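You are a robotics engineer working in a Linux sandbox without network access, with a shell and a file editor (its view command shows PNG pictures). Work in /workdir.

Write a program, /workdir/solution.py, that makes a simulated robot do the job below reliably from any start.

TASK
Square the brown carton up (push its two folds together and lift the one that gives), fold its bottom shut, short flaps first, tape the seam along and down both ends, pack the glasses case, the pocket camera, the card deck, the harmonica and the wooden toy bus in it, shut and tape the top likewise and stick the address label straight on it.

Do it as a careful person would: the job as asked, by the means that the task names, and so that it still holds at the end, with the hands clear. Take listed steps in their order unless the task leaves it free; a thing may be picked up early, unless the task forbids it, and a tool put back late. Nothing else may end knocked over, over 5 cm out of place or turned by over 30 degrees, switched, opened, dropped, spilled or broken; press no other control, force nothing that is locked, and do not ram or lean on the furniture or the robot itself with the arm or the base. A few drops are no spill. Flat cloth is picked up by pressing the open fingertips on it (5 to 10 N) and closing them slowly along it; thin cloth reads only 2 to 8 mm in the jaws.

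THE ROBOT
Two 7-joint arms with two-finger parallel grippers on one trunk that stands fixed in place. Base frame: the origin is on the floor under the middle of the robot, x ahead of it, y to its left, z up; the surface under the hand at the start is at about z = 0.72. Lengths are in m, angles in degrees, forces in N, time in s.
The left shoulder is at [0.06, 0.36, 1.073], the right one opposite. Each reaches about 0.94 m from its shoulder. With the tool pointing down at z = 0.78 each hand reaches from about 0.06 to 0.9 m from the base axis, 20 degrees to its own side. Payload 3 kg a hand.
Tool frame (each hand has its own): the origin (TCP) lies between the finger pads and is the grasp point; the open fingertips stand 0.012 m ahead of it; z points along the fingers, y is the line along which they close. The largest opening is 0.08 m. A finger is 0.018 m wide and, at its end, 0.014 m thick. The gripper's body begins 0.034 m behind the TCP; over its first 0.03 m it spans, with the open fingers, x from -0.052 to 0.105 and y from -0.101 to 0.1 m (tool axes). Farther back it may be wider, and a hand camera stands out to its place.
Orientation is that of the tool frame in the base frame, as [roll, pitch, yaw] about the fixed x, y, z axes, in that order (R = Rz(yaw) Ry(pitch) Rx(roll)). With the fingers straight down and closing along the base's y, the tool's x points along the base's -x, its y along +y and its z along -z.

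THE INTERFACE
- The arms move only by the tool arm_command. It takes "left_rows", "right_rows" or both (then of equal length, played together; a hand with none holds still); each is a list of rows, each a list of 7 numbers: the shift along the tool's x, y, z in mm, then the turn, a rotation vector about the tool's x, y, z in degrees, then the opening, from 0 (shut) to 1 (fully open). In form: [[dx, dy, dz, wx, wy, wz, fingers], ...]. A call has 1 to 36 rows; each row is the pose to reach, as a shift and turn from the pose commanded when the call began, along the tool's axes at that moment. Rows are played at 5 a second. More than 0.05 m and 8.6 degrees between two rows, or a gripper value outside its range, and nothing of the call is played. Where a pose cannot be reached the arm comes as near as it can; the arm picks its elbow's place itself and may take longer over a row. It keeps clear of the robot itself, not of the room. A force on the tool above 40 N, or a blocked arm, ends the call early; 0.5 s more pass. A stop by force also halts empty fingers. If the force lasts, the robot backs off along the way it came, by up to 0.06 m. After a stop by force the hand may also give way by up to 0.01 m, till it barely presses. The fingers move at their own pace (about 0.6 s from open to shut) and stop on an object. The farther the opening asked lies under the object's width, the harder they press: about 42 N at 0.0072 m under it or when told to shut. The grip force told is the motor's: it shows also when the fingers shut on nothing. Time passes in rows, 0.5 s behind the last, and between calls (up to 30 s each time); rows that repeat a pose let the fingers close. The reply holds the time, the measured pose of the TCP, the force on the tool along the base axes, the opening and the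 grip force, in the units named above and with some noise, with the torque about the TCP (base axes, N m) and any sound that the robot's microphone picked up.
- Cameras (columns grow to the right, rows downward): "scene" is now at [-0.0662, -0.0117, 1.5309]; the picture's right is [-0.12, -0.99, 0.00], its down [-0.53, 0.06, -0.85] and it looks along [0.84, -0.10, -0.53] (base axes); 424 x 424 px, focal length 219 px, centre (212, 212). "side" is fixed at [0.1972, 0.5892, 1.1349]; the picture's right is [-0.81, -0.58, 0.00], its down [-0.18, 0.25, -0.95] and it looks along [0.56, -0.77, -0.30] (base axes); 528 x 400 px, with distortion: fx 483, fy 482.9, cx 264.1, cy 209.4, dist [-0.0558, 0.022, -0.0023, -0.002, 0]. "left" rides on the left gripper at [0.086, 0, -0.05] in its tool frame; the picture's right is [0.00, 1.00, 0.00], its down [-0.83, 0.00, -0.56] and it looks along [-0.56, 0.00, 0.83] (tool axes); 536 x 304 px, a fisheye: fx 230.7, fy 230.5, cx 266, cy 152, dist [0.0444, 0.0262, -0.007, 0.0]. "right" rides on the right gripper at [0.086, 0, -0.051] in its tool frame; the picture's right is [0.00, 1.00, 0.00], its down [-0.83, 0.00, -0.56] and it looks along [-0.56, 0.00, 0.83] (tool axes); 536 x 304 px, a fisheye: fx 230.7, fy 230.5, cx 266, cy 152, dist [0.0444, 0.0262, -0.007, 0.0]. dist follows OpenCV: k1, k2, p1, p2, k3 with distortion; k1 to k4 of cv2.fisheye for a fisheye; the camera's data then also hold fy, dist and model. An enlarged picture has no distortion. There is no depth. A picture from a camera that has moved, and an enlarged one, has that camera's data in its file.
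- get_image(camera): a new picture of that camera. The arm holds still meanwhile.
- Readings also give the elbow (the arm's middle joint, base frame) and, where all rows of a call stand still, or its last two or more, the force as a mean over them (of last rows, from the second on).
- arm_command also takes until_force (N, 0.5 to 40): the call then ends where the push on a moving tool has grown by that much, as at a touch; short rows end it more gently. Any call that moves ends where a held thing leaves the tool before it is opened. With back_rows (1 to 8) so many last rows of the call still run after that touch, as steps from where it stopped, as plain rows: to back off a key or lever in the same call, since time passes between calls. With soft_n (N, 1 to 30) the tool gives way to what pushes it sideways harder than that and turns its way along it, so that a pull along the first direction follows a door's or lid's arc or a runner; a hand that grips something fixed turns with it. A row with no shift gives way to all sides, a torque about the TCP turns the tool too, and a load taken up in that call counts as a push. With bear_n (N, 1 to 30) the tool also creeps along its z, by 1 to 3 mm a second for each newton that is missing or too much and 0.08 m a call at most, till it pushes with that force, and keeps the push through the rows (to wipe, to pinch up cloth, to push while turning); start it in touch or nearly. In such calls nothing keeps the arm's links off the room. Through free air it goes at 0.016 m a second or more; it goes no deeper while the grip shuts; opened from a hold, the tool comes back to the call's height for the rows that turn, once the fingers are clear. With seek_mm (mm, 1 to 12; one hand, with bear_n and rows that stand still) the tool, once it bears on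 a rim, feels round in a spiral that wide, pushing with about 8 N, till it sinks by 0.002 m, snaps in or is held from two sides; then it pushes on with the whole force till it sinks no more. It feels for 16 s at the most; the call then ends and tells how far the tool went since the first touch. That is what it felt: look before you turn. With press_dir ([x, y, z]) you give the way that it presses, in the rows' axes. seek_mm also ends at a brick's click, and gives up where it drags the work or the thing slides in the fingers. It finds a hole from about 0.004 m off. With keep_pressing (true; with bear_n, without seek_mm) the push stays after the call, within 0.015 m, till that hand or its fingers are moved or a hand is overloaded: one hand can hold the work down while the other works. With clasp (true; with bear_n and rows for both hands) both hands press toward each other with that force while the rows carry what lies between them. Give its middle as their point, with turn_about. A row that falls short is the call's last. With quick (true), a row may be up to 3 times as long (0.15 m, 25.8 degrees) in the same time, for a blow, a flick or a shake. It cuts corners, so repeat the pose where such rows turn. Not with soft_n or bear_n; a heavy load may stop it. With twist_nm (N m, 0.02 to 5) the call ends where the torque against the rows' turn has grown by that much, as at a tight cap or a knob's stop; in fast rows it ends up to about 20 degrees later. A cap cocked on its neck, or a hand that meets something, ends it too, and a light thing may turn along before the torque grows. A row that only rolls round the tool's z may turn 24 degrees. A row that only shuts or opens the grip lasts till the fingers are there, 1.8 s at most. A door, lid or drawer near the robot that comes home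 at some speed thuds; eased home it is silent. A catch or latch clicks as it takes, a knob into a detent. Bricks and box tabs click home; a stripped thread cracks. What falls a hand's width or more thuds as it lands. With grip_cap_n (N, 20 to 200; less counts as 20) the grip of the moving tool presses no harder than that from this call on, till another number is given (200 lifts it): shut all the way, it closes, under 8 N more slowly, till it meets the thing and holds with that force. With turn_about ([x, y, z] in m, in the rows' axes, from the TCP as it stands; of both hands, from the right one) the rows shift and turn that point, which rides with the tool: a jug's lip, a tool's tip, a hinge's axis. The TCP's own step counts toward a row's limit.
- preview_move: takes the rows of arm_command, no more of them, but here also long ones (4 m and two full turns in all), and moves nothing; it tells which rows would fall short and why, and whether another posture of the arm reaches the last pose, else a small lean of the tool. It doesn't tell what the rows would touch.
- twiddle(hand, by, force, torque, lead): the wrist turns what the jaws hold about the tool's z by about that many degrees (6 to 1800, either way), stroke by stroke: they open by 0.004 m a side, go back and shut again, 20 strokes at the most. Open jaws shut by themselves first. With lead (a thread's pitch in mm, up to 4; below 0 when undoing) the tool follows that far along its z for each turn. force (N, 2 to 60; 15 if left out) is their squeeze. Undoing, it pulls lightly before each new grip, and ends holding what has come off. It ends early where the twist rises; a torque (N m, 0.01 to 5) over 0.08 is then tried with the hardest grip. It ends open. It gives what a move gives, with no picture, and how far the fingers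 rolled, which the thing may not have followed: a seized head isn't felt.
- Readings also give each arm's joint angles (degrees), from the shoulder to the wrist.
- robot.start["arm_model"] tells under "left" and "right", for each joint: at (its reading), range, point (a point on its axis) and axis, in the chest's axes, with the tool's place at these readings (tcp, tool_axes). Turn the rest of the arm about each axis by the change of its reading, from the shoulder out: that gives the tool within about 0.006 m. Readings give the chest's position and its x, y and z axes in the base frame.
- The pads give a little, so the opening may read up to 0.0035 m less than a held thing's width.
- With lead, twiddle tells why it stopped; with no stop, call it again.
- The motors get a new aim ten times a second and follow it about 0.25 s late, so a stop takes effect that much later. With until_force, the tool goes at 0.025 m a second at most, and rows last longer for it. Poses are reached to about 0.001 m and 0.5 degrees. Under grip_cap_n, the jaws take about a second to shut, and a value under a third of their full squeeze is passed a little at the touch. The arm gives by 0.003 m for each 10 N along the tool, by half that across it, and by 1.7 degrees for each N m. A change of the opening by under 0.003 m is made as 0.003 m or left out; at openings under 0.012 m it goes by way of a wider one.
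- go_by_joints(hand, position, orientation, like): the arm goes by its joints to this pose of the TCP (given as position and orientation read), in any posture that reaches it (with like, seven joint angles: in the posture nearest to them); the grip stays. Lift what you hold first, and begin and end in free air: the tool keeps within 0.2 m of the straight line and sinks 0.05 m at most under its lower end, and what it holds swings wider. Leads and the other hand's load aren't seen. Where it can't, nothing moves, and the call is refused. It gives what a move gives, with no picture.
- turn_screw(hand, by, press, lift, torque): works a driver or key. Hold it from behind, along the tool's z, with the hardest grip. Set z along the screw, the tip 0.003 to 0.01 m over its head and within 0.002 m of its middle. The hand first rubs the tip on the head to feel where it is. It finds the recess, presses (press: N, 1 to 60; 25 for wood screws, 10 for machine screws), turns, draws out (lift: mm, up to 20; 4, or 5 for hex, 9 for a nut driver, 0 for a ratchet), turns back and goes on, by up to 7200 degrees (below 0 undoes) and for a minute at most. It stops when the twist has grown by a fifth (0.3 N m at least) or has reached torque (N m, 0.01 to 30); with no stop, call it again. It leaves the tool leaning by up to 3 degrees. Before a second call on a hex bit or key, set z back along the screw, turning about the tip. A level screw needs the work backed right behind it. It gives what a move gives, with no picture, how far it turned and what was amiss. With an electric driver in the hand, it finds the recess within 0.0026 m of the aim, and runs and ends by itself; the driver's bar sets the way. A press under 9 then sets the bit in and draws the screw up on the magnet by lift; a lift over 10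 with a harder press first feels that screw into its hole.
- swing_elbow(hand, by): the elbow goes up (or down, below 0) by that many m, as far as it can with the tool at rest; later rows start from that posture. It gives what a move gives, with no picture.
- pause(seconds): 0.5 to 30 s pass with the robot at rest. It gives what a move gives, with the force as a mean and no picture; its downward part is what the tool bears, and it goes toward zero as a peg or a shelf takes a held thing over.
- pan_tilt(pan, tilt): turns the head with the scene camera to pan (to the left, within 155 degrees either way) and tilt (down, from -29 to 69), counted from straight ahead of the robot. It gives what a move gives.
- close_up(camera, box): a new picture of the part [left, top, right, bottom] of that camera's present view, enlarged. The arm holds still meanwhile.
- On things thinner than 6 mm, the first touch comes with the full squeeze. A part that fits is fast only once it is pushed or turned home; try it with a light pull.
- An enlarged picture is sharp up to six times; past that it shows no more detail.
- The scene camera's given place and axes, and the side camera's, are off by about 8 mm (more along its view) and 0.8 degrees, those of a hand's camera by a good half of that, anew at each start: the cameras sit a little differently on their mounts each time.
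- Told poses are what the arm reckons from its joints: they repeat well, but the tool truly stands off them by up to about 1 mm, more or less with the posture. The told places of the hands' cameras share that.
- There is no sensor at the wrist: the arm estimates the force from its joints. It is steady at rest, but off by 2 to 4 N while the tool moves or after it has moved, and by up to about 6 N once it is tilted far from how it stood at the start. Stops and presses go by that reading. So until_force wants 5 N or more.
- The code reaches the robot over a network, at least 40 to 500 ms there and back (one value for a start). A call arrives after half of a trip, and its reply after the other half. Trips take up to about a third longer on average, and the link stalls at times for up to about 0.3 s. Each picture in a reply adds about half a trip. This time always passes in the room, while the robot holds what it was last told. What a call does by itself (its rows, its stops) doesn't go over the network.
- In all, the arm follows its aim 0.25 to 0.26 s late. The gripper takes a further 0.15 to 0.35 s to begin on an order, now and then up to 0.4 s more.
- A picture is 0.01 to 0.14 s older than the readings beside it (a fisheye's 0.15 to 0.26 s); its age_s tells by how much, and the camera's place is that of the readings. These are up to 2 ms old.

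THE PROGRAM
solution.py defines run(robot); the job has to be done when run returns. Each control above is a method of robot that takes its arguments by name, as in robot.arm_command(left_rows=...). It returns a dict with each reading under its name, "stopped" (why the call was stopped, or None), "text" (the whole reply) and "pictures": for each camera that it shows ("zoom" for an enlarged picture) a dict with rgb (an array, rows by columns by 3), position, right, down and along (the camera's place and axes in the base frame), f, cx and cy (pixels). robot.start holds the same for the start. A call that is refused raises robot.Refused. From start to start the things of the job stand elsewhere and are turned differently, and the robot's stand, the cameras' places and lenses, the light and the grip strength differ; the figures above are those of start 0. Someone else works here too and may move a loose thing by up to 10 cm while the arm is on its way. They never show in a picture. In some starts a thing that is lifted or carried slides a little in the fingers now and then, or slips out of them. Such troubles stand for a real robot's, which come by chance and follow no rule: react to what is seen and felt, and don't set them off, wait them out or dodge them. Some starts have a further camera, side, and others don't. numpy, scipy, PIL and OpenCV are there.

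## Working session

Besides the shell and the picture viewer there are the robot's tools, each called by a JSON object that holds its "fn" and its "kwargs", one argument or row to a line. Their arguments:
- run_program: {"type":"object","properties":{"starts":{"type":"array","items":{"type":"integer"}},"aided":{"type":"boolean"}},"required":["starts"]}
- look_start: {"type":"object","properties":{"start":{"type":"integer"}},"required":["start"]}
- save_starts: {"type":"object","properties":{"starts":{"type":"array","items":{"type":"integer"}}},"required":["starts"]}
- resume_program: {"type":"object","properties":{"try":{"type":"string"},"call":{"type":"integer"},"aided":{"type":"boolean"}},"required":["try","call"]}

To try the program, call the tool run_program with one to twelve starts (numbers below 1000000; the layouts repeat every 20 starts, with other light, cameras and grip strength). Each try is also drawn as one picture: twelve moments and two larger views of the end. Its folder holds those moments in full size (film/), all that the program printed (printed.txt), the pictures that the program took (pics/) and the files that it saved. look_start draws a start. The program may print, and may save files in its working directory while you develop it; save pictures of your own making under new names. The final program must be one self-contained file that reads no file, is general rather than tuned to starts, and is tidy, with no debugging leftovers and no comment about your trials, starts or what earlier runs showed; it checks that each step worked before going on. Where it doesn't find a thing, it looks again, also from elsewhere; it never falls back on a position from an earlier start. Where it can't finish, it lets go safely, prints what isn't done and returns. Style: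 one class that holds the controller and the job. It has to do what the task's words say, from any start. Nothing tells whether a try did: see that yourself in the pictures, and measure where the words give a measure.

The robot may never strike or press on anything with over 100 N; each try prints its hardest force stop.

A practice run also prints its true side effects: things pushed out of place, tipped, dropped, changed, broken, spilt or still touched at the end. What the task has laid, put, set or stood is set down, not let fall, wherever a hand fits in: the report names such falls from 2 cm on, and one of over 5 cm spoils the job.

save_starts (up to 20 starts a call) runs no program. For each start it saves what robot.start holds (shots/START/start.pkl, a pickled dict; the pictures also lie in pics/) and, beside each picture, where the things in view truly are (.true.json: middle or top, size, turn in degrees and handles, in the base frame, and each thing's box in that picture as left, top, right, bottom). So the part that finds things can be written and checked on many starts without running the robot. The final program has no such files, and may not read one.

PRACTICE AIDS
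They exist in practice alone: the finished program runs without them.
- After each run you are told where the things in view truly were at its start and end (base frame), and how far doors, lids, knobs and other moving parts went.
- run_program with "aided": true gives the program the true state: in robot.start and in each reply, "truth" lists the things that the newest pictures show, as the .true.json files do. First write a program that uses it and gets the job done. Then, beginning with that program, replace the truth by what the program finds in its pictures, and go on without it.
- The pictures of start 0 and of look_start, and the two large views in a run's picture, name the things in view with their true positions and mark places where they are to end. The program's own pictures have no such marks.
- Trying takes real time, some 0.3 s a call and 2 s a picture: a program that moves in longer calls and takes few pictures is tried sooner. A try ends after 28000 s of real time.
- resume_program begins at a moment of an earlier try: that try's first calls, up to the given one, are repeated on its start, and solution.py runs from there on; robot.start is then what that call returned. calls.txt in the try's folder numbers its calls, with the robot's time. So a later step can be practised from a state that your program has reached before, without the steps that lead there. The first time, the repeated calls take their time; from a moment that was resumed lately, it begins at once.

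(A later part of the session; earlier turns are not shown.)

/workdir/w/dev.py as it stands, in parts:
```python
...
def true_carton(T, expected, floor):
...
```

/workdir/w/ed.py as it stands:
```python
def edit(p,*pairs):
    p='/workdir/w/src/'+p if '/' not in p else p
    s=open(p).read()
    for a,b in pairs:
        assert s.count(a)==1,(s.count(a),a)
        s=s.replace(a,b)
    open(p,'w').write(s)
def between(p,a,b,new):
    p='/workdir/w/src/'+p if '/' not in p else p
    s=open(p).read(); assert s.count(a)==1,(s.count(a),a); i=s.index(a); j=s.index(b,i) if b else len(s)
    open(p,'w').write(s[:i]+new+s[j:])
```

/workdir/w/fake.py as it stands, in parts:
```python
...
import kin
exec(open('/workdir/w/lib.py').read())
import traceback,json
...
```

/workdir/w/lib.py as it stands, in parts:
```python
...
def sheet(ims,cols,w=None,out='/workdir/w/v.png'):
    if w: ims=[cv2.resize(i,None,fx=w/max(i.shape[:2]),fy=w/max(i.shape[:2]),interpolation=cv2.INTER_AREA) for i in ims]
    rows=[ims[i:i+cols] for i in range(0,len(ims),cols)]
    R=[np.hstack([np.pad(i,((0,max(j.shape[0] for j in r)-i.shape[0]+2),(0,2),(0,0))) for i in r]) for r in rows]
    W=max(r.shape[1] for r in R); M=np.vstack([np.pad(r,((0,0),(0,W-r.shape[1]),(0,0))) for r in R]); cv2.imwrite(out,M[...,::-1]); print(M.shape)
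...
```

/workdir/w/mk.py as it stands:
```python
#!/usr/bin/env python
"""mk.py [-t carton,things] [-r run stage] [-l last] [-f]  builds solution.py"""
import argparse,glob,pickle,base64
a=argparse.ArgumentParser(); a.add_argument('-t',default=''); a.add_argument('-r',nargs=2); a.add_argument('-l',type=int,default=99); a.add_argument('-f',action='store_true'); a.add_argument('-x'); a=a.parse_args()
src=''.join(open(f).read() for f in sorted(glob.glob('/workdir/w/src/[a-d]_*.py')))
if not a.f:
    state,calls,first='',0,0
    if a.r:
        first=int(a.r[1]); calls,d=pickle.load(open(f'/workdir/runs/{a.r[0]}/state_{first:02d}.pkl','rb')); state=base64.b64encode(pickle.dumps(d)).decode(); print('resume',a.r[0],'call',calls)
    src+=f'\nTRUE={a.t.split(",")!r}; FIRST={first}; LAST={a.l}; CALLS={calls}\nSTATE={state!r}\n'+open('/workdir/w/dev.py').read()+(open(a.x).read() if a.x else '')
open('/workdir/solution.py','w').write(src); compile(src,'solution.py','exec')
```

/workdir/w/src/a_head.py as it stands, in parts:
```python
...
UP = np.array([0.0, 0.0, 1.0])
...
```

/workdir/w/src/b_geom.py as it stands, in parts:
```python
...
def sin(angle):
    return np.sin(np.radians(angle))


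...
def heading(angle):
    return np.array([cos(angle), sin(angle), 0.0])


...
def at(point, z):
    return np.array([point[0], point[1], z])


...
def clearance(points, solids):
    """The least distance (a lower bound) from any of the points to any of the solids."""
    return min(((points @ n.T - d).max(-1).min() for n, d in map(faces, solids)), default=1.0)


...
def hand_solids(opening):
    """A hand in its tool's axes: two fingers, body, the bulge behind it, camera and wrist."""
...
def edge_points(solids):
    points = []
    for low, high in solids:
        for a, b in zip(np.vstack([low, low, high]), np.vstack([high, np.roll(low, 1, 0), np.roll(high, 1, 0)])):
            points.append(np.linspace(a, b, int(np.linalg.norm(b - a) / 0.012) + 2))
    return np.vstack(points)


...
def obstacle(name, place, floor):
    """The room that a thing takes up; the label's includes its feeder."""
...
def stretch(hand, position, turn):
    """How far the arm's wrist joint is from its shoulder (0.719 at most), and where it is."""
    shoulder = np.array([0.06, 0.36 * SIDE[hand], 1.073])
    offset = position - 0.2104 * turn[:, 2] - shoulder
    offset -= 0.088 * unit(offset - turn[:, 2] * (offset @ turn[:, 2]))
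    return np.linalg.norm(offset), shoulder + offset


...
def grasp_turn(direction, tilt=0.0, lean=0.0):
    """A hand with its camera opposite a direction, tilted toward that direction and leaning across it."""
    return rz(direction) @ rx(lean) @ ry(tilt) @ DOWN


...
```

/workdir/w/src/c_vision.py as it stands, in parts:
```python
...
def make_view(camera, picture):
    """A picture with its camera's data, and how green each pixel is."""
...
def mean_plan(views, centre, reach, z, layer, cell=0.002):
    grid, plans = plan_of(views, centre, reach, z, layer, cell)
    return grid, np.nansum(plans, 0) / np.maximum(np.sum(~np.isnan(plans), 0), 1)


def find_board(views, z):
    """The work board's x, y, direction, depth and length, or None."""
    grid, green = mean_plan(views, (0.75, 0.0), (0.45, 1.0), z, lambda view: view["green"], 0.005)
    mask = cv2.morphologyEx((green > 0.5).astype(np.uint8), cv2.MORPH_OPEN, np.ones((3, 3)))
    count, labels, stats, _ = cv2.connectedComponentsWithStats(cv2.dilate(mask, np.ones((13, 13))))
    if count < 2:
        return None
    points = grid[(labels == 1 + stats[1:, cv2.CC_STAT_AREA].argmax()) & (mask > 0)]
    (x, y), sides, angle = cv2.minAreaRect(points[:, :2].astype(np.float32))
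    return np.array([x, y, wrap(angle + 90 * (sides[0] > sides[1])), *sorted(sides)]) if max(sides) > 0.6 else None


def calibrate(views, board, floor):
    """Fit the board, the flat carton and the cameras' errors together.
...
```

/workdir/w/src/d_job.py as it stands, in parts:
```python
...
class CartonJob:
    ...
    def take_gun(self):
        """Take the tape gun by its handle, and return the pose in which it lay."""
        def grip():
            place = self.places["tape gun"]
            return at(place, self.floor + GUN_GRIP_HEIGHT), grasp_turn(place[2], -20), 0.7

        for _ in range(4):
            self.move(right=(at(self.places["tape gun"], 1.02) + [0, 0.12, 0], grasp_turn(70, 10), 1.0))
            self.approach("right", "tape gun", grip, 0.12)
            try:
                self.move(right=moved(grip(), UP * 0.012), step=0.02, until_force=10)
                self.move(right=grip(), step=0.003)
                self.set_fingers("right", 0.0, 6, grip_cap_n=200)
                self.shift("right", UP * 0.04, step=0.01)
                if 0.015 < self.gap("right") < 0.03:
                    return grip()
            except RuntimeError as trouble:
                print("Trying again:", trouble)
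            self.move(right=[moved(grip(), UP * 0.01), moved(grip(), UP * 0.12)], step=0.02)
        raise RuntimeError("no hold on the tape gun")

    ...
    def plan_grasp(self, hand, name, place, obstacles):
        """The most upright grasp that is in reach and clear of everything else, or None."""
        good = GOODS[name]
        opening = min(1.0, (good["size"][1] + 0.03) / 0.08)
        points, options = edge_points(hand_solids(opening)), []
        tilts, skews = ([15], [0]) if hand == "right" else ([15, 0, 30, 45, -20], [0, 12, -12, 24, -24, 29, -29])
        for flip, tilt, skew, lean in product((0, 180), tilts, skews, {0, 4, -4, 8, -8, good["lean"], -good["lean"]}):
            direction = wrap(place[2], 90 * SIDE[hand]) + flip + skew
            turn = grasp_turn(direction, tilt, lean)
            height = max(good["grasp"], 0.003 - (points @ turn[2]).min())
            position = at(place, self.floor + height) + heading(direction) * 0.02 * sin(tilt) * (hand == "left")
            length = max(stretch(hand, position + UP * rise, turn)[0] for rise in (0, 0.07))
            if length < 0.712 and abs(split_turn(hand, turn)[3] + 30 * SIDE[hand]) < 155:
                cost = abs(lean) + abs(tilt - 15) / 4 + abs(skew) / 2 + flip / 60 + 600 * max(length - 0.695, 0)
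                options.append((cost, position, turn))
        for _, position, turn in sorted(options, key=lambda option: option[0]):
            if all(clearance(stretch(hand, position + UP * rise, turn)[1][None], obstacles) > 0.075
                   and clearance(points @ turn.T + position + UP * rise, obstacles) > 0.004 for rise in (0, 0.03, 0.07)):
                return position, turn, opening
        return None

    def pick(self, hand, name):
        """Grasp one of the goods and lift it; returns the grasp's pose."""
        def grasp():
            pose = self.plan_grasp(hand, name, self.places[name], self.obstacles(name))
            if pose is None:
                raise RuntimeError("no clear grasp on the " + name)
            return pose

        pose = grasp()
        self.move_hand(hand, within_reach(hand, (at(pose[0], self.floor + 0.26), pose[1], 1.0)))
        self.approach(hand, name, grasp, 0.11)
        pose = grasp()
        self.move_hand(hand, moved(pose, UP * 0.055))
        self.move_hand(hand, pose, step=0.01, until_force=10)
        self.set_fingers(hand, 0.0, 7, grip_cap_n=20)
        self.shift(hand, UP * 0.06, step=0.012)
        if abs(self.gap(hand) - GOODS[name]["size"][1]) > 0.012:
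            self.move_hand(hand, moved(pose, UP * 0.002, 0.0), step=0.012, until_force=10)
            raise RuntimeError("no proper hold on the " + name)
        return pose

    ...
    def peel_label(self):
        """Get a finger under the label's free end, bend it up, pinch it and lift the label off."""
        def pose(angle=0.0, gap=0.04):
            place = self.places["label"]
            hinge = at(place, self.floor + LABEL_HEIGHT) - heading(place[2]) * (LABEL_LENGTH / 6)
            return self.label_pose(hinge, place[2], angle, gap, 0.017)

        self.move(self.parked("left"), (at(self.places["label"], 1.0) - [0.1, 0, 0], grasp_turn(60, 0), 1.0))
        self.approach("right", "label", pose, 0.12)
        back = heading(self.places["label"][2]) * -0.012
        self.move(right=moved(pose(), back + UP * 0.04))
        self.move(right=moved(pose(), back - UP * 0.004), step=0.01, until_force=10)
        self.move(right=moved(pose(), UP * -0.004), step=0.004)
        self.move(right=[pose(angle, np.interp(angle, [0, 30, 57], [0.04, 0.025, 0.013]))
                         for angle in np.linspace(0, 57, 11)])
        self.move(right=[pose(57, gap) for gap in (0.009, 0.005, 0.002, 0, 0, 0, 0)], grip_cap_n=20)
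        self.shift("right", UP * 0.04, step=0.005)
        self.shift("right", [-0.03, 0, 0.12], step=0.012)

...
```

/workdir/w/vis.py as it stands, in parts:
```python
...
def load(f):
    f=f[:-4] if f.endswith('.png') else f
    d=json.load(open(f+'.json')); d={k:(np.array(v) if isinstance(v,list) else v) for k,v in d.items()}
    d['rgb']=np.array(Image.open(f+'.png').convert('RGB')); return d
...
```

{"fn": "run_program", "kwargs": {
  "starts": [1,3],
  "aided": true
}}

```text
start 1: the program ran to its end; ended at 237 s after 105 calls; force stops 0; side effects: none; picture: runs/068_start1/film.png
truly, at the start (base frame, m): brown carton middle [0.705, -0.11, 0.731], turned -90.0 degrees; glasses case middle [0.87, 0.12, 0.746], turned -90.0 degrees; brown carton inside top [0.66, -0.11, 0.812], turned -90.0 degrees; pocket camera middle [0.77, 0.195, 0.743], turned -90.0 degrees; card deck middle [0.77, 0.074, 0.738], turned -90.0 degrees; harmonica middle [0.66, 0.12, 0.739], turned -90.0 degrees; wooden toy bus middle [0.695, -0.465, 0.746], turned -90.0 degrees; address label middle [0.825, -0.475, 0.804], turned -90.0 degrees; brown carton back bottom flap middle [0.614, -0.27, 0.74], turned to 0.0 degrees (shut 90.0, open 0.0); brown carton front bottom flap middle [0.614, -0.11, 0.731], turned to 0.0 degrees (shut 90.0, open 0.0); brown carton left bottom flap middle [0.618, -0.08, 0.737], turned to 0.0 degrees (shut 90.0, open 0.0); brown carton back wall middle [0.705, -0.27, 0.74], turned to 178.0 degrees (shut 90.0, open 0.0); brown carton left wall middle [0.705, -0.08, 0.737], turned to 2.0 degrees (shut 90.0, open 0.0); green work board middle [0.735, -0.21, 0.724], turned -90.0 degrees; brown carton back top flap middle [0.796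, -0.27, 0.74], turned to 0.0 degrees (shut 90.0, open 0.0); brown carton left top flap middle [0.792, -0.08, 0.737], turned to 0.0 degrees (shut 90.0, open 0.0)
truly, at the end (base frame, m): brown carton middle [0.68, -0.251, 0.86], turned -17.0 degrees; glasses case middle [0.87, 0.12, 0.746], turned -90.0 degrees; brown carton inside top [0.704, -0.172, 0.905], turned -17.0 degrees; pocket camera middle [0.77, 0.195, 0.743], turned -90.0 degrees; card deck middle [0.77, 0.074, 0.738], turned -90.0 degrees; harmonica middle [0.66, 0.12, 0.739], turned -90.0 degrees; wooden toy bus middle [0.695, -0.465, 0.746], turned -90.0 degrees; address label middle [0.825, -0.475, 0.804], turned -90.0 degrees; brown carton left bottom flap middle [0.636, -0.152, 0.908], turned to 89.3 degrees (shut 90.0, open 0.0); brown carton back bottom flap middle [0.718, -0.125, 0.935], turned to 53.2 degrees (shut 90.0, open 0.0); brown carton front bottom flap middle [0.69, -0.22, 0.935], turned to 53.2 degrees (shut 90.0, open 0.0); brown carton left wall middle [0.597, -0.14, 0.86], turned to 89.9 degrees (shut 90.0, open 0.0); brown carton back wall middle [0.727, -0.094, 0.86], turned to 90.1 degrees (shut 90.0, open 0.0); brown carton right bottom flap middle [0.772, -0.193, 0.908], turned to 88.9 degrees (shut 90.0, open 0.0); brown carton left top flap middle [0.596, -0.14, 0.773], turned to -0.2 degrees (shut 90.0, open 0.0); brown carton right wall middle [0.811, -0.204, 0.86], turned to 89.9 degrees (shut 90.0, open 0.0)
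truly, parts that move: brown carton back bottom flap turns from 90 (shut) to 0 (open) degrees: 0 at the start, 0 to 90.3 on the way, 53.2 at the end; brown carton front bottom flap turns from 90 (shut) to 0 (open) degrees: 0 at the start, -2.7 to 90.3 on the way, 53.2 at the end; brown carton left bottom flap turns from 90 (shut) to 0 (open) degrees: 0 at the start, 0 to 147 on the way, 89.3 at the end; brown carton back wall turns from 90 (shut) to 0 (open) degrees: 178 at the start, 45.5 to 178 on the way, 90.1 at the end; brown carton left wall turns from 90 (shut) to 0 (open) degrees: 2 at the start, 2 to 134.5 on the way, 89.9 at the end; brown carton back top flap turns from 90 (shut) to 0 (open) degrees: 0 at the start, 0 to 1.4 on the way, 1.4 at the end; brown carton left top flap turns from 90 (shut) to 0 (open) degrees: 0 at the start, -0.2 to 0 on the way, -0.2 at the end; top bedroom chest drawer slides from 0 (shut) to 313 (open) mm: 0 at the start, 0 to 0 on the way, 0 at the end
Gave up (the tape gun is not in sight). Not done: tape the bottom; set it upright; spread its long flaps; turn it for packing; pack the pocket camera; pack the glasses case; pack the card deck; pack the toy bus; pack the harmonica; fold the short top flaps; turn it for taping; fold the long top flaps; tape the top; stick the label on; take the hands away.

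start 3: the program ran to its end; ended at 261 s after 105 calls; force stops 0; side effects: none; picture: runs/068_start3/film.png
truly, at the start (base frame, m): brown carton middle [0.719, -0.141, 0.731], turned -92.0 degrees; glasses case middle [0.893, 0.082, 0.746], turned -92.0 degrees; brown carton inside top [0.675, -0.139, 0.812], turned -92.0 degrees; pocket camera middle [0.796, 0.161, 0.743], turned -92.0 degrees; card deck middle [0.791, 0.04, 0.738], turned -92.0 degrees; harmonica middle [0.683, 0.09, 0.739], turned -92.0 degrees; wooden toy bus middle [0.695, -0.495, 0.746], turned -92.0 degrees; address label middle [0.825, -0.51, 0.804], turned -92.0 degrees; brown carton back bottom flap middle [0.622, -0.297, 0.74], turned to 0.0 degrees (shut 90.0, open 0.0); brown carton right bottom flap middle [0.624, -0.328, 0.734], turned to -0.0 degrees (shut 90.0, open 0.0); brown carton back wall middle [0.713, -0.301, 0.74], turned to 178.0 degrees (shut 90.0, open 0.0); brown carton front bottom flap middle [0.628, -0.138, 0.731], turned to 0.0 degrees (shut 90.0, open 0.0); brown carton left bottom flap middle [0.633, -0.108, 0.737], turned to 0.0 degrees (shut 90.0, open 0.0); green work board middle [0.745, -0.242, 0.724], turned -92.0 degrees; brown carton left wall middle [0.72, -0.111, 0.737], turned to 2.0 degrees (shut 90.0, open 0.0); brown carton back top flap middle [0.804, -0.304, 0.74], turned to 0.0 degrees (shut 90.0, open 0.0)
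truly, at the end (base frame, m): brown carton middle [0.623, -0.257, 0.86], turned -35.0 degrees; glasses case middle [0.893, 0.082, 0.746], turned -92.0 degrees; brown carton inside top [0.67, -0.19, 0.905], turned -35.0 degrees; pocket camera middle [0.796, 0.161, 0.743], turned -92.0 degrees; card deck middle [0.791, 0.04, 0.738], turned -92.0 degrees; harmonica middle [0.683, 0.09, 0.739], turned -92.0 degrees; wooden toy bus middle [0.695, -0.496, 0.746], turned -92.0 degrees; address label middle [0.825, -0.511, 0.804], turned -92.0 degrees; brown carton back bottom flap middle [0.693, -0.147, 0.935], turned to 53.3 degrees (shut 90.0, open 0.0); brown carton left bottom flap middle [0.61, -0.146, 0.908], turned to 88.8 degrees (shut 90.0, open 0.0); brown carton front bottom flap middle [0.641, -0.23, 0.935], turned to 53.3 degrees (shut 90.0, open 0.0); brown carton left wall middle [0.576, -0.124, 0.86], turned to 92.0 degrees (shut 90.0, open 0.0); brown carton back wall middle [0.712, -0.12, 0.86], turned to 88.0 degrees (shut 90.0, open 0.0); brown carton right bottom flap middle [0.725, -0.231, 0.908], turned to 88.9 degrees (shut 90.0, open 0.0); brown carton right wall middle [0.759, -0.253, 0.86], turned to 92.0 degrees (shut 90.0, open 0.0); brown carton left top flap middle [0.576, -0.124, 0.773], turned to -0.2 degrees (shut 90.0, open 0.0)
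truly, parts that move: brown carton back bottom flap turns from 90 (shut) to 0 (open) degrees: 0 at the start, 0 to 90.3 on the way, 53.3 at the end; brown carton right bottom flap turns from 90 (shut) to 0 (open) degrees: -0 at the start, -0 to 146.2 on the way, 88.9 at the end; brown carton back wall turns from 90 (shut) to 0 (open) degrees: 178 at the start, 45.8 to 178 on the way, 88 at the end; brown carton front bottom flap turns from 90 (shut) to 0 (open) degrees: 0 at the start, -2.7 to 90.3 on the way, 53.3 at the end; brown carton left bottom flap turns from 90 (shut) to 0 (open) degrees: 0 at the start, 0 to 145.3 on the way, 88.8 at the end; brown carton left wall turns from 90 (shut) to 0 (open) degrees: 2 at the start, 2 to 92.3 on the way, 92 at the end; brown carton back top flap turns from 90 (shut) to 0 (open) degrees: 0 at the start, -1.5 to 2.4 on the way, 1.9 at the end; top bedroom chest drawer slides from 0 (shut) to 313 (open) mm: 0 at the start, 0 to 0 on the way, 0 at the end
Gave up (the tape gun is not in sight). Not done: tape the bottom; set it upright; spread its long flaps; turn it for packing; pack the pocket camera; pack the glasses case; pack the card deck; pack the toy bus; pack the harmonica; fold the short top flaps; turn it for taping; fold the long top flaps; tape the top; stick the label on; take the hands away.
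```

```bash
cd /workdir; cat runs/068_start3/log.txt | cut -c1-260 | grep -v "get_image\|close_up" | head -120; ls runs/068_start3
```

```text
===== 0 find the work calls 0
1 survey t=1 |l p[0.543  0.1883 1.0798] F[ 1. -0.  0.] g0.0799 q14,-6,4,124,0,61,19 |r p[ 0.48   -0.3076  1.0803] F[ 0. -1. -1.] g0.0799 q2,-22,4,140,1,61,5
2 survey t=4 |l p[0.5396 0.36   1.0498] F[-0.  0.  1.] g0.0799 q7,-10,-7,133,-1,56,-28 |r p[ 0.5404 -0.7198  1.0502] F[-1. -1.  0.] g0.0799 q-14,10,-23,108,4,61,-70
3 survey t=6
4 survey:wait t=7 |l p[0.5399 0.36   1.0496] F[0. 0. 1.] g0.0799 |r p[ 0.5404 -0.7198  1.0501] F[-0. -1. -1.] g0.0799
7 survey t=11 |l p[0.6603 0.0747 1.0011] F[-1. -0.  1.] g0.0799 q21,31,3,83,3,77,23 |r p[ 0.6601 -0.4744  1.0008] F[ 0.  0. -1.] g0.0799 q3,21,-15,98,3,72,-12
8 settle:wait t=12 |l p[0.6603 0.0747 1.001 ] F[-1.  0.  1.] g0.0799 |r p[ 0.6602 -0.4745  1.0008] F[ 0.  0. -1.] g0.0799
11 survey t=17 |l p[0.7201 0.0949 0.9898] F[ 0. -1.  2.] g0.0799 q13,35,12,79,-11,69,-51 |r p[ 0.7196 -0.525   0.9907] F[ 0. -1. -1.] g0.0799 q-8,27,-4,93,-3,59,-91
12 settle:wait t=19 |l p[0.72   0.0949 0.9899] F[ 0. -1.  2.] g0.0799 |r p[ 0.7196 -0.525   0.9907] F[ 0. -1. -1.] g0.0799
15 survey t=23 |l p[0.6503 0.0742 0.9395] F[-0. -1.  2.] g0.0799 q19,48,4,62,8,98,22 |r p[ 0.6502 -0.5048  0.9408] F[ 2. -1.  1.] g0.0799 q2,40,-18,79,3,93,-16
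16 settle:wait t=25 |l p[0.6505 0.0744 0.9395] F[ 0. -2.  2.] g0.0799 |r p[ 0.65   -0.5049  0.9406] F[ 1. -1.  1.] g0.0799
19 survey t=29 |l p[0.6903 0.014  0.9797] F[-0.  1. -0.] g0.0799 q28,33,-4,85,23,60,88 |r p[ 0.6902 -0.4847  0.9795] F[ 1.  1. -0.] g0.0799 q5,29,-25,93,28,72,45
20 settle:wait t=30 |l p[0.6902 0.0142 0.9796] F[-0.  1. -0.] g0.0799 |r p[ 0.6903 -0.4849  0.98  ] F[0. 0. 0.] g0.0799
   true pocket camera [ 0.796  0.161 88.   ]
   true glasses case [ 0.893  0.082 88.   ]
   true card deck [ 0.791  0.04  88.   ]
   true toy bus [ 0.695 -0.495 88.   ]
   true harmonica [ 0.683  0.09  88.   ]
   true tape gun [ 0.6744 -0.6513 -2.    ]
   true label [ 0.825 -0.51  -2.   ]
   floor 0.7290 board [ 0.6325 -0.236  -2.3438  0.601   0.9374] carton [ 0.7159 -0.2191 -2.3167] 2.2s
===== 1 square the carton up calls 22
23 see_carton t=39 |l p[ 0.6965 -0.0492  0.9917] F[ 0. -0.  0.] g0.0799 q24,44,13,64,-9,72,-53 |r p[ 0.6959 -0.3886  0.9931] F[-1. -1. -1.] g0.0799 q3,19,-6,104,2,56,-94
24 settle:wait t=40 |l p[ 0.6964 -0.0489  0.9923] F[0. 1. 1.] g0.0799 |r p[ 0.6955 -0.3889  0.9927] F[-1. -1. -1.] g0.0799
   true carton lying [ 0.716 -0.221 -2.     2.     0.     0.     0.     0.   ]
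28 push_folds t=44 |l p[ 0.6871 -0.0099  0.7927] F[-0.  0.  0.] g0.0000 q21,53,11,79,-12,48,-54 |r p[ 0.6716 -0.4291  0.7921] F[-1. -2. -1.] g0.0000 q-1,36,-4,111,5,32,-98
29 push_folds t=47 |l p[ 0.6866 -0.01    0.7458] F[-0. -0.  2.] g0.0000 q22,59,11,77,-13,45,-54 |r p[ 0.672  -0.4291  0.7456] F[ 0. -2. -1.] g0.0000 q-2,42,-3,109,5,28,-98
30 push_folds t=49 |l p[ 0.6866 -0.01    0.7411] F[-2.  0.  7.] g0.0000 q22,59,10,76,-13,45,-54 |r p[ 0.6714 -0.4291  0.7408] F[-5. -0.  8.] g0.0000 q-2,43,-3,109,5,28,-98
   floor 0.7290 -> 0.7289
31 push_folds t=50 |l p[ 0.6866 -0.01    0.742 ] F[ 0. -1.  1.] g0.0000 q22,59,11,76,-13,45,-54 |r p[ 0.6726 -0.4294  0.7427] F[-0. -1. -1.] g0.0000 q-2,42,-3,109,5,28,-98
32 push_folds t=53 |l p[ 0.6889 -0.0225  0.7427] F[-4. 32.  9.] g0.0000 q23,61,10,72,-13,48,-53 |r p[ 0.672  -0.4185  0.7432] F[ -2. -34.  -1.] g0.0000 q0,42,-5,109,6,28,-96
33 push_folds t=61 |l p[ 0.6835 -0.1096  0.7482] F[ 1.  8. -3.] g0.0000 q7,70,35,75,0,27,-74 |r p[ 0.6748 -0.3604  0.9027] F[-2. -8.  8.] g0.0000 q38,34,-32,106,-30,57,-58
34 push_folds t=67 |l p[0.6874 0.0078 0.9293] F[-1.  0. -0.] g0.0000 q-13,44,45,97,5,36,-76 |r p[ 0.6784 -0.2353  0.8556] F[-2. -4. -0.] g0.0000 q42,44,-25,93,-25,66,-52
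35 push_folds:wait t=97 |l p[0.6873 0.0077 0.9293] F[-1.  0.  0.] g0.0000 |r p[ 0.6784 -0.2356  0.8557] F[-2. -3.  0.] g0.0000
36 push_folds t=100 |r p[ 0.6734 -0.3776  0.9009] F[-2. -3. -1.] g0.0000 q37,34,-32,107,-32,56,-58
37 push_folds t=102 |r p[ 0.6737 -0.4073  0.9413] F[-1. -4. -1.] g0.0000 q36,29,-34,108,-34,58,-61
38 see_carton t=104 |l p[ 0.696  -0.0646  0.9923] F[ 0. -1.  0.] g0.0796 q19,48,24,60,-18,74,-48 |r p[ 0.6957 -0.4044  0.9923] F[ 1.  0. -0.] g0.0796 q13,20,-19,103,8,57,-99
39 settle:wait t=106 |l p[ 0.6959 -0.0647  0.9921] F[ 0. -1.  0.] g0.0796 |r p[ 0.6958 -0.4044  0.9923] F[ 1.  0. -0.] g0.0796
   true carton lying [ 0.719 -0.23  -3.    90.9    0.     0.     0.     0.   ]
===== 2 stand it bottom up calls 42
43 roll t=115 |l p[ 0.7279 -0.0631  0.9304] F[ 1.  2. -1.] g0.0716 q-13,63,52,84,64,37,4 |r p[ 0.71   -0.3959  0.9302] F[2. 1. 4.] g0.0716 q-10,43,-13,95,83,96,-4
44 roll t=117 |l p[ 0.7269 -0.0832  0.8397] F[1. 2. 0.] g0.0716 q-7,74,49,76,63,37,0 |r p[ 0.7114 -0.3769  0.84  ] F[3. 0. 4.] g0.0716 q-10,53,-10,91,85,93,-10
45 roll t=119 |l p[ 0.7281 -0.1028  0.8402] F[ 1. 13.  1.] g0.0716 q-4,75,49,72,63,36,0 |r p[ 0.7131 -0.3572  0.8396] F[  2. -10.   4.] g0.0716 q-9,52,-9,92,86,91,-10
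46 roll:wait t=121 |l p[ 0.7281 -0.1028  0.8402] F[ 1. 13.  1.] g0.0716 |r p[ 0.7131 -0.3572  0.8396] F[  2. -10.   3.] g0.0716
47 roll t=122 |l p[ 0.7282 -0.1026  0.9184] F[ 2. 11. -2.] g0.0716 q-7,66,51,79,64,34,4 |r p[ 0.713  -0.3569  0.9196] F[  2. -10.   3.] g0.0716 q-8,42,-11,97,85,92,-5
48 roll t=126 |l p[ 0.7099 -0.0028  0.9186] F[ 2. 12. -3.] g0.0716 q-11,57,36,83,62,62,97 |r p[ 0.708  -0.2571  0.9195] F[  4. -12.   4.] g0.0716 q-1,48,-10,85,77,100,88
49 roll t=128 |l p[ 0.7103 -0.0023  0.8679] F[ 1. 13. -1.] g0.0716 q-9,63,35,79,61,62,94 |r p[ 0.7082 -0.2567  0.869 ] F[  4. -11.   4.] g0.0716 q-1,55,-10,82,78,100,85
50 roll t=129 |l p[ 0.7102 -0.0024  0.8619] F[ 1. 12.  0.] g0.0716 q-9,64,35,79,61,62,94 |r p[ 0.7076 -0.2569  0.8615] F[  5. -11.   4.] g0.0716 q-1,55,-10,81,78,100,84
51 roll t=131 |l p[0.7079 0.017  0.8616] F[ 1.  1. -0.] g0.0716 q-11,62,34,81,60,63,93 |r p[ 0.707  -0.2771  0.8619] F[4. 1. 4.] g0.0716 q-2,56,-11,80,77,101,84
52 roll t=133 |l p[0.7078 0.0571 1.0311] F[ 1.  2. -2.] g0.0716 q-19,43,38,90,63,68,103 |r p[ 0.7077 -0.3163  1.0314] F[4. 1. 3.] g0.0716 q-4,40,-13,84,75,109,95
53 see_carton t=141 |l p[0.6628 0.0415 1.0889] F[ 1. -0.  1.] g0.0796 q-5,28,41,84,-15,72,-42 |r p[ 0.6622 -0.3004  1.0892] F[-0.  0. -1.] g0.0796 q10,9,-6,103,5,67,-77
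54 see_carton t=142 |l p[0.6603 0.0397 1.0922] F[-1. -1.  0.] g0.0796 q-4,28,42,83,-19,75,-51 |r p[ 0.6599 -0.2994  1.0924] F[ 1. -1. -2.] g0.0796 q11,8,-5,104,0,66,-84
55 settle:wait t=143 |l p[0.6602 0.0397 1.0922] F[-1. -1.  0.] g0.0796 |r p[ 0.6598 -0.2992  1.0923] F[ 1. -1. -2.] g0.0796
   true carton inverted [ 0.68   -0.1305 90.5138 89.1368  0.2    -0.      0.4     0.1   ]
===== 3 fold the short bottom flaps calls 58
59 press_short_flaps t=148 |l p[0.6958 0.0671 1.0267] F[-1. -0.  0.] g0.0796 q-6,29,33,91,-2,56,10 |r p[ 0.6994 -0.3265  1.0271] F[-0.  0. -0.] g0.0796 q12,18,-14,100,22,63,-27
60 press_short_flaps t=152 |l p[0.6957 0.0516 0.9649] F[0. 1. 1.] g0.0796 q-3,34,31,93,-5,50,11 |r p[ 0.6986 -0.3116  0.9647] F[ 1.  1. -0.] g0.0796 q12,22,-12,104,24,55,-29
61 press_short_flaps t=156 |l p[ 0.6963 -0.0132  0.9024] F[ 1. -2.  5.] g0.0799 q5,44,28,86,-8,45,16 |r p[ 0.698  -0.2469  0.9011] F[-0.  3.  5.] g0.0799 q15,28,-8,105,27,47,-26
62 press_short_flaps t=158 |l p[ 0.6962 -0.0061  0.8743] F[ 0. -2.  4.] g0.0799 q4,46,29,87,-10,43,16 |r p[ 0.6983 -0.2544  0.8738] F[0. 1. 4.] g0.0799 q14,31,-8,105,28,45,-28
63 press_short_flaps:wait t=174 |l p[ 0.6962 -0.0059  0.8741] F[ 0. -2.  4.] g0.0799 |r p[ 0.6983 -0.2544  0.8737] F[1. 1. 4.] g0.0799
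64 press_short_flaps t=176 |l p[ 0.6964 -0.0035  1.0161] F[-0.  2. -1.] g0.0796 q2,36,32,83,-6,57,16 |r p[ 0.6985 -0.257   1.0171] F[ 0.  1. -0.] g0.0796 q14,19,-10,101,21,59,-21
65 see_carton t=179 |l p[0.6608 0.0398 1.0909] F[-0. -0.  1.] g0.0796 q-4,29,42,82,-20,75,-50 |r p[ 0.6604 -0.3     1.0913] F[ 0. -2. -2.] g0.0796 q11,8,-6,104,1,67,-85
66 settle:wait t=180 |l p[0.6602 0.0394 1.0919] F[-0. -0.  1.] g0.0796 |r p[ 0.6598 -0.3     1.0917] F[-1. -2. -2.] g0.0796
   true carton inverted [ 0.6795 -0.13   89.7442 89.5528  0.2    88.9     0.4    88.3   ]
===== 4 turn it for taping calls 69
70 swing t=187 |l p[0.5402 0.2805 1.0997] F[-0. -1.  1.] g0.0796 q-27,-14,34,127,8,64,-27 |r p[ 0.5973 -0.1287  1.0556] F[-0.  0. -1.] g0.0360 q28,7,-5,111,0,61,113
71 swing t=191 |r p[ 0.598  -0.1291  0.9762] F[-1. -1.  0.] g0.0360 q32,12,-10,117,2,50,111
72 swing t=197 |r p[ 0.598  -0.129   0.9759] F[-1. -1. -0.] g0.0032 q32,12,-10,117,2,50,111
73 swing t=199 |r p[ 0.5976 -0.1293  1.0158] F[-0. -0. -3.] g0.0032 q32,9,-10,114,2,56,112
74 swing t=204 |r p[ 0.6767 -0.2462  1.0158] F[-0.  0. -3.] g0.0032 q18,16,-8,105,3,58,27
75 swing t=206 |r p[ 0.677  -0.2461  0.9767] F[-0. -1. -0.] g0.0032 q18,19,-8,107,3,53,27
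76 swing t=209 |r p[ 0.6767 -0.2458  0.9756] F[-0. -0. -0.] g0.0403 q18,19,-8,107,3,53,27
77 swing t=210 |r p[ 0.6761 -0.246   1.0361] F[-1. -0. -2.] g0.0403 q18,15,-8,103,2,61,27
78 see_carton t=214 |l p[0.6832 0.0018 1.0919] F[ 0. -1.  0.] g0.0796 q2,38,41,69,-24,81,-48 |r p[ 0.6829 -0.3378  1.0921] F[-0. -0. -1.] g0.0799 q3,12,-1,99,0,68,-88
79 settle:wait t=216 |l p[0.6831 0.002  1.092 ] F[-0. -1.  0.] g0.0796 |r p[ 0.6828 -0.3377  1.0921] F[-1. -0. -1.] g0.0799
   true carton inverted [  0.706   -0.171  160.9158  87.5432  -0.      88.8      0.4     88.2   ]
===== 5 fold the long bottom flaps calls 82
83 press_long_flaps t=225 |l p[ 0.7015 -0.0309  1.0934] F[1. 1. 0.] g0.0000 q4,23,28,99,33,25,117 |r p[ 0.6339 -0.283   1.0938] F[4. 1. 1.] g0.0000 q-7,9,1,108,47,79,-118
84 press_long_flaps t=227 |l p[ 0.7014 -0.0303  0.9841] F[1. 2. 0.] g0.0000 q4,32,30,102,41,15,105 |r p[ 0.6341 -0.2831  0.9838] F[2. 2. 2.] g0.0000 q-7,17,2,113,50,70,-127
85 press_long_flaps t=232 |l p[ 0.6646 -0.1355  0.9274] F[0. 2. 7.] g0.0000 q23,41,21,94,48,8,104 |r p[ 0.6626 -0.2017  0.9269] F[2. 3. 9.] g0.0000 q0,26,3,108,55,62,-127
86 press_long_flaps t=234 |l p[ 0.6349 -0.1381  0.9272] F[5. 0. 7.] g0.0504 q21,39,25,99,51,4,101
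87 press_long_flaps t=236 |r p[ 0.6611 -0.2326  0.9724] F[2. 1. 0.] g0.0000 q-1,22,2,108,52,67,-124
88 press_long_flaps t=237 |l p[ 0.634  -0.1382  0.9272] F[ 4.  1. 14.] g0.0504 q21,39,26,99,52,3,101
89 see_held_carton t=239 |r p[ 0.6661 -0.3607  1.0422] F[-2. -2. -1.] g0.0799 q7,11,-8,108,1,60,-91
90 see_held_carton:wait t=240 |l p[ 0.6328 -0.1383  0.9273] F[ 1.  2. 13.] g0.0504 |r p[ 0.6657 -0.3604  1.0423] F[-2. -1. -1.] g0.0799
92 see_held_carton t=243 |r p[ 0.7959 -0.3077  1.0115] F[ 0. -0.  0.] g0.0799 q3,38,0,71,0,70,-137
93 see_held_carton:wait t=244 |l p[ 0.6328 -0.1382  0.9273] F[ 1.  2. 13.] g0.0504 |r p[ 0.7959 -0.3073  1.0108] F[ 0. -1. -0.] g0.0799
   true carton inverted [  0.7     -0.1785 -15.8397  92.3985  90.3     90.      90.3     90.    ]
===== 6 tape the bottom calls 96
97 take_gun t=248 |r p[ 0.6738 -0.5308  1.02  ] F[-1. -2. -2.] g0.0799 q4,19,-19,101,-4,61,-82
98 approach:wait t=250 |l p[ 0.6328 -0.1383  0.9273] F[ 1.  2. 13.] g0.0504 |r p[ 0.674  -0.5305  1.0199] F[-1. -1. -2.] g0.0799
   true tape gun None
100 back_off t=253 |l p[ 0.6334 -0.1379  0.9325] F[2. 2. 5.] g0.0601 q21,38,26,99,52,4,101
101 back_off t=254 |l p[ 0.6192 -0.1127  0.9484] F[0. 0. 3.] g0.0605 q17,33,28,106,55,5,99
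102 back_off t=257 |l p[ 0.6199 -0.1132  1.0511] F[ 2.  1. -0.] g0.0605 q24,21,18,106,45,15,115
103 back_off t=258 |r p[ 0.6744 -0.5306  1.0196] F[-1. -2. -1.] g0.0799 q4,19,-19,101,-4,61,-82
104 back_off t=260 |r p[ 0.6768 -0.5237  1.059 ] F[-1. -0.  1.] g0.0799 q4,17,-19,97,-4,66,-81
105 back_off t=261 |r p[ 0.6768 -0.5237  1.059 ] F[-1. -0.  1.] g0.0799 q4,17,-19,97,-4,66,-81
calls.txt
film
film.png
log.txt
pics
printed.txt
solution.py
state_00.pkl
state_01.pkl
state_02.pkl
state_03.pkl
state_04.pkl
state_05.pkl
state_06.pkl
v001_survey.pkl
v002_carton.pkl
v003_carton.pkl
v004_carton.pkl
v005_carton.pkl
v006_carton.pkl
v007_carton.pkl
v008_find.pkl
```

```bash
cd /workdir; python - <<'E'
exec(open('w/lib.py').read())
S=hand_solids(1.0); pts=edge_points(S)
for c,a,deck,harm in (((.893,.082),88,(.791,.04,88),(.683,.09,88)),((.87,.12),90,(.77,.074,90),(.66,.12,90))):
  ob=obstacle('card deck',deck,.729)+obstacle('harmonica',harm,.729)
  for lean in (-4,-8,-12):
    for tilt in (30,38,45):
      o=''
      for skew in (12,24,29):
        R=grasp_turn(a+skew,tilt,lean); h=max(.02,.003-(pts@R[2]).min()); p=at(c,.729+h)+heading(a+skew)*.02*sin(tilt)
        cl=[clearance(edge_points([s])@R.T+p,ob) for s in S]
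        o+='  %.3f cl %.3f(%d)'%(max(stretch('left',p+UP*u,R)[0] for u in (0,.07)),min(cl),np.argmin(cl))
      print(c,lean,tilt,o,'h %.3f'%h)
D=pickle.load(open('runs/068_start3/v001_survey.pkl','rb'))
sheet([D['views'][0]['rgb']]+[v['rgb'] for v in D['views'][1:]],3,w=500)
E
```

```text
(0.893, 0.082) -4 30   0.749 cl 0.008(1)  0.734 cl 0.003(1)  0.729 cl 0.003(1) h 0.022
(0.893, 0.082) -4 38   0.745 cl 0.007(1)  0.726 cl 0.001(1)  0.720 cl 0.001(1) h 0.022
(0.893, 0.082) -4 45   0.743 cl 0.009(1)  0.721 cl 0.002(1)  0.714 cl 0.000(1) h 0.022
(0.893, 0.082) -8 30   0.740 cl 0.007(1)  0.726 cl 0.002(1)  0.722 cl 0.002(1) h 0.026
(0.893, 0.082) -8 38   0.736 cl 0.007(1)  0.719 cl 0.001(1)  0.714 cl 0.001(1) h 0.026
(0.893, 0.082) -8 45   0.735 cl 0.008(1)  0.715 cl 0.002(1)  0.709 cl 0.000(2) h 0.026
(0.893, 0.082) -12 30   0.731 cl 0.006(1)  0.719 cl 0.002(1)  0.715 cl 0.003(1) h 0.029
(0.893, 0.082) -12 38   0.728 cl 0.007(1)  0.713 cl 0.001(1)  0.708 cl 0.002(2) h 0.029
(0.893, 0.082) -12 45   0.727 cl 0.008(1)  0.710 cl 0.003(1)  0.704 cl -0.000(2) h 0.029
(0.87, 0.12) -4 30   0.717 cl 0.008(1)  0.701 cl 0.003(1)  0.696 cl 0.003(1) h 0.022
(0.87, 0.12) -4 38   0.712 cl 0.007(1)  0.694 cl 0.001(1)  0.688 cl 0.001(1) h 0.022
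(0.87, 0.12) -4 45   0.711 cl 0.008(1)  0.689 cl 0.003(1)  0.682 cl -0.000(1) h 0.022
(0.87, 0.12) -8 30   0.707 cl 0.007(1)  0.694 cl 0.002(1)  0.689 cl 0.002(1) h 0.026
(0.87, 0.12) -8 38   0.704 cl 0.007(1)  0.687 cl 0.001(1)  0.682 cl 0.001(1) h 0.026
(0.87, 0.12) -8 45   0.703 cl 0.008(1)  0.683 cl 0.003(1)  0.677 cl -0.000(1) h 0.026
(0.87, 0.12) -12 30   0.698 cl 0.006(1)  0.687 cl 0.002(1)  0.683 cl 0.002(1) h 0.029
(0.87, 0.12) -12 38   0.696 cl 0.007(1)  0.681 cl 0.001(1)  0.676 cl 0.001(1) h 0.029
(0.87, 0.12) -12 45   0.695 cl 0.008(1)  0.678 cl 0.003(1)  0.672 cl 0.000(2) h 0.029
(1074, 1506, 3)
```

View /workdir/w/v.png

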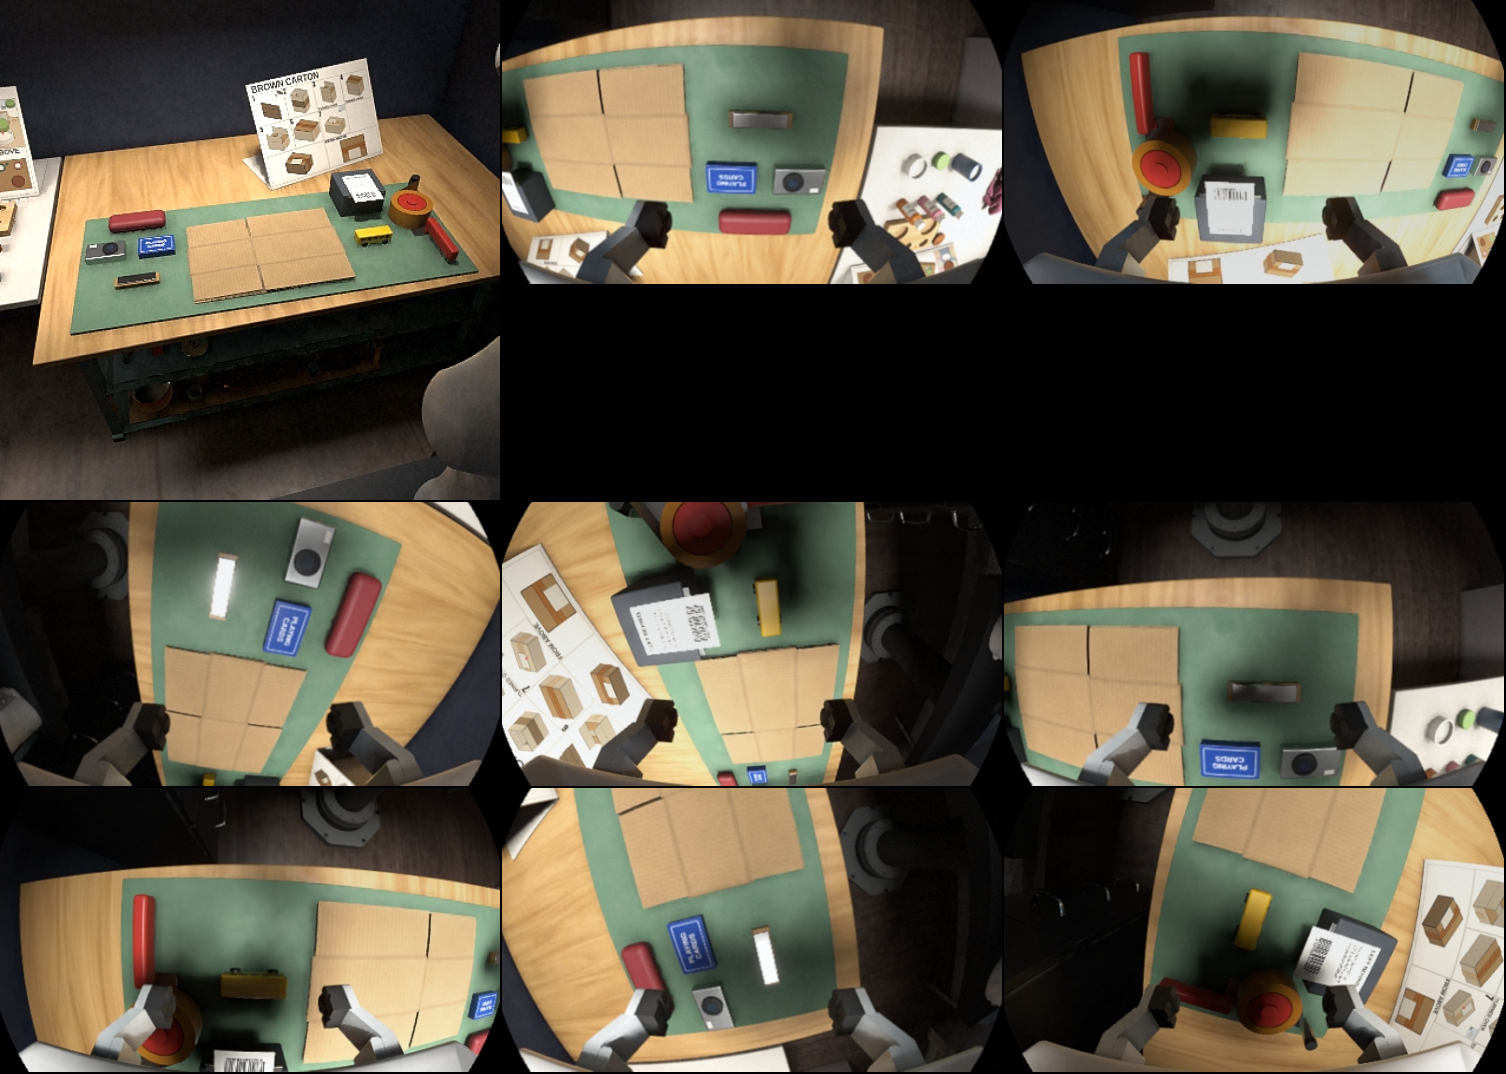

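```bash
cd /workdir; python - <<'E'
exec(open('w/ed.py').read())
between('d_job.py','        for _, position, turn in sorted(options','    def pick(','''        best, least = None, np.inf
        for cost, position, turn in sorted(options, key=lambda option: option[0]):
            if cost < least and clearance(stretch(hand, position, turn)[1][None], obstacles) > 0.075:
                room = min(clearance(points @ turn.T + position + UP * rise, obstacles) for rise in (0, 0.03, 0.07))
                cost += 2500 * max(0.006 - room, 0)
                if room > 0 and cost < least:
                    best, least = (position, turn, opening), cost
        return best

''')
edit('d_job.py',('(at(self.places["tape gun"], 1.02) + [0, 0.12, 0], grasp_turn(70, 10), 1.0)','(at(self.places["tape gun"], 1.02) + [0.05, 0.0, 0], grasp_turn(65, 12), 1.0)'),
('(at(self.places["label"], 1.0) - [0.1, 0, 0], grasp_turn(60, 0), 1.0)','(at(self.places["label"], 1.0) - [0.03, 0, 0], grasp_turn(45, 8), 1.0)'))
edit('c_vision.py',('''    grid, green = mean_plan(views, (0.75, 0.0), (0.45, 1.0), z, lambda view: view["green"], 0.005)
    mask = cv2.morphologyEx((green > 0.5).astype(np.uint8), cv2.MORPH_OPEN, np.ones((3, 3)))
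''','''    grid, green = mean_plan(views, (0.75, 0.0), (0.45, 1.0), z, lambda view: view["green"] * view["rgb"][..., 1], 0.005)
    mask = cv2.morphologyEx((green > max(0.4 * np.percentile(green, 97), 30)).astype(np.uint8), cv2.MORPH_OPEN,
                            np.ones((3, 3)))
'''))
E
cat >> w/lib.py <<'E'
def load(f):
    D=pickle.load(open(f,'rb'))
    for v in D['views']:
        v['green']=make_view(v['camera'],dict(rgb=v['rgb'],position=v['eye'],right=v['axes'][:,0],down=v['axes'][:,1],along=v['axes'][:,2],f=1,cx=0,cy=0))['green']; v['rgb']=v['rgb'].astype(np.float32)
    D['T']={}
    for v in D['views']: D['T'].update(v['truth'])
    D['file']=f.split('runs/')[-1]
    return D
def log(*a): pass
exec('NAMES ='+open('/workdir/w/dev.py').read().split('NAMES =')[1].split('\n')[0])
exec('def true_place'+open('/workdir/w/dev.py').read().split('def true_place')[1].split('class Dev')[0])
E
python - <<'E'
exec(open('/workdir/w/lib.py').read())
for s in (1,3):
    D=load(f'/workdir/runs/068_start{s}/v001_survey.pkl'); b=find_board(D['views'][:1],.72); print(b); r=calibrate(D['views'],b,.72); print(r[0],r[1],r[2][:3],r[4],D['T']['green work board']['centre'],true_carton(D['T'],r[2],.729))
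E
python w/fake.py 3 19 | grep  "pick\|Try\|Gave" | cut -c1-170; python w/mk.py -t carton,things
```

```text
[ 0.74   -0.2075  0.      0.37    0.925 ]
   pick left pocket camera [0.794 0.167 0.748] [-15.   1.   0.  88.] stretch 0.673
   pick right pocket camera [0.589 0.09  0.748] [ 15.   0.  -0. -90.] stretch 0.590
   pick 612 {'left': '[0.886 0.096 0.758] err 0mm 0deg stretch 0.708 yaw 137 q [ 20.  83. -12.  40.  72.  37.  77.]'}  
   pick 613 {'left': '[0.886 0.096 0.758] err 0mm 0deg stretch 0.708 yaw 137 q [18. 83. -7. 40. 67. 36. 77.]'}  
   pick left glasses case [0.886 0.096 0.758] [-38. -26.   0. 107.] stretch 0.708
   pick right glasses case [0.589 0.09  0.749] [ 15.   0.  -0. -90.] stretch 0.589
   pick left card deck [0.79  0.046 0.748] [-15.   1.   0.  88.] stretch 0.701
   pick right card deck [0.591 0.09  0.748] [ 15.   0.  -0. -90.] stretch 0.591
   pick right toy bus [ 0.696 -0.495  0.761] [ 15. -20.   0. -89.] stretch 0.529
   pick right harmonica [0.682 0.09  0.747] [ 15.  -1.   0. -92.] stretch 0.662
   pick left pocket camera [0.793 0.206 0.748] [-15.   1.   0.  88.] stretch 0.666
   pick right pocket camera [0.588 0.09  0.748] [ 15.   0.  -0. -90.] stretch 0.589
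   pick left glasses case [0.885 0.135 0.758] [-38. -26.   0. 107.] stretch 0.699
   pick right glasses case [0.588 0.09  0.749] [ 15.   0.  -0. -90.] stretch 0.589
   pick left card deck [0.789 0.085 0.748] [-15.   1.   0.  88.] stretch 0.688
   pick right card deck [0.59  0.09  0.748] [ 15.   0.  -0. -90.] stretch 0.590
   pick right toy bus [ 0.695 -0.456  0.761] [ 15. -20.   0. -89.] stretch 0.518
   pick right harmonica [0.681 0.129 0.747] [ 15.  -1.   0. -92.] stretch 0.683
Traceback (most recent call last):
  File "<stdin>", line 3, in <module>
KeyError: 'green work board'
```

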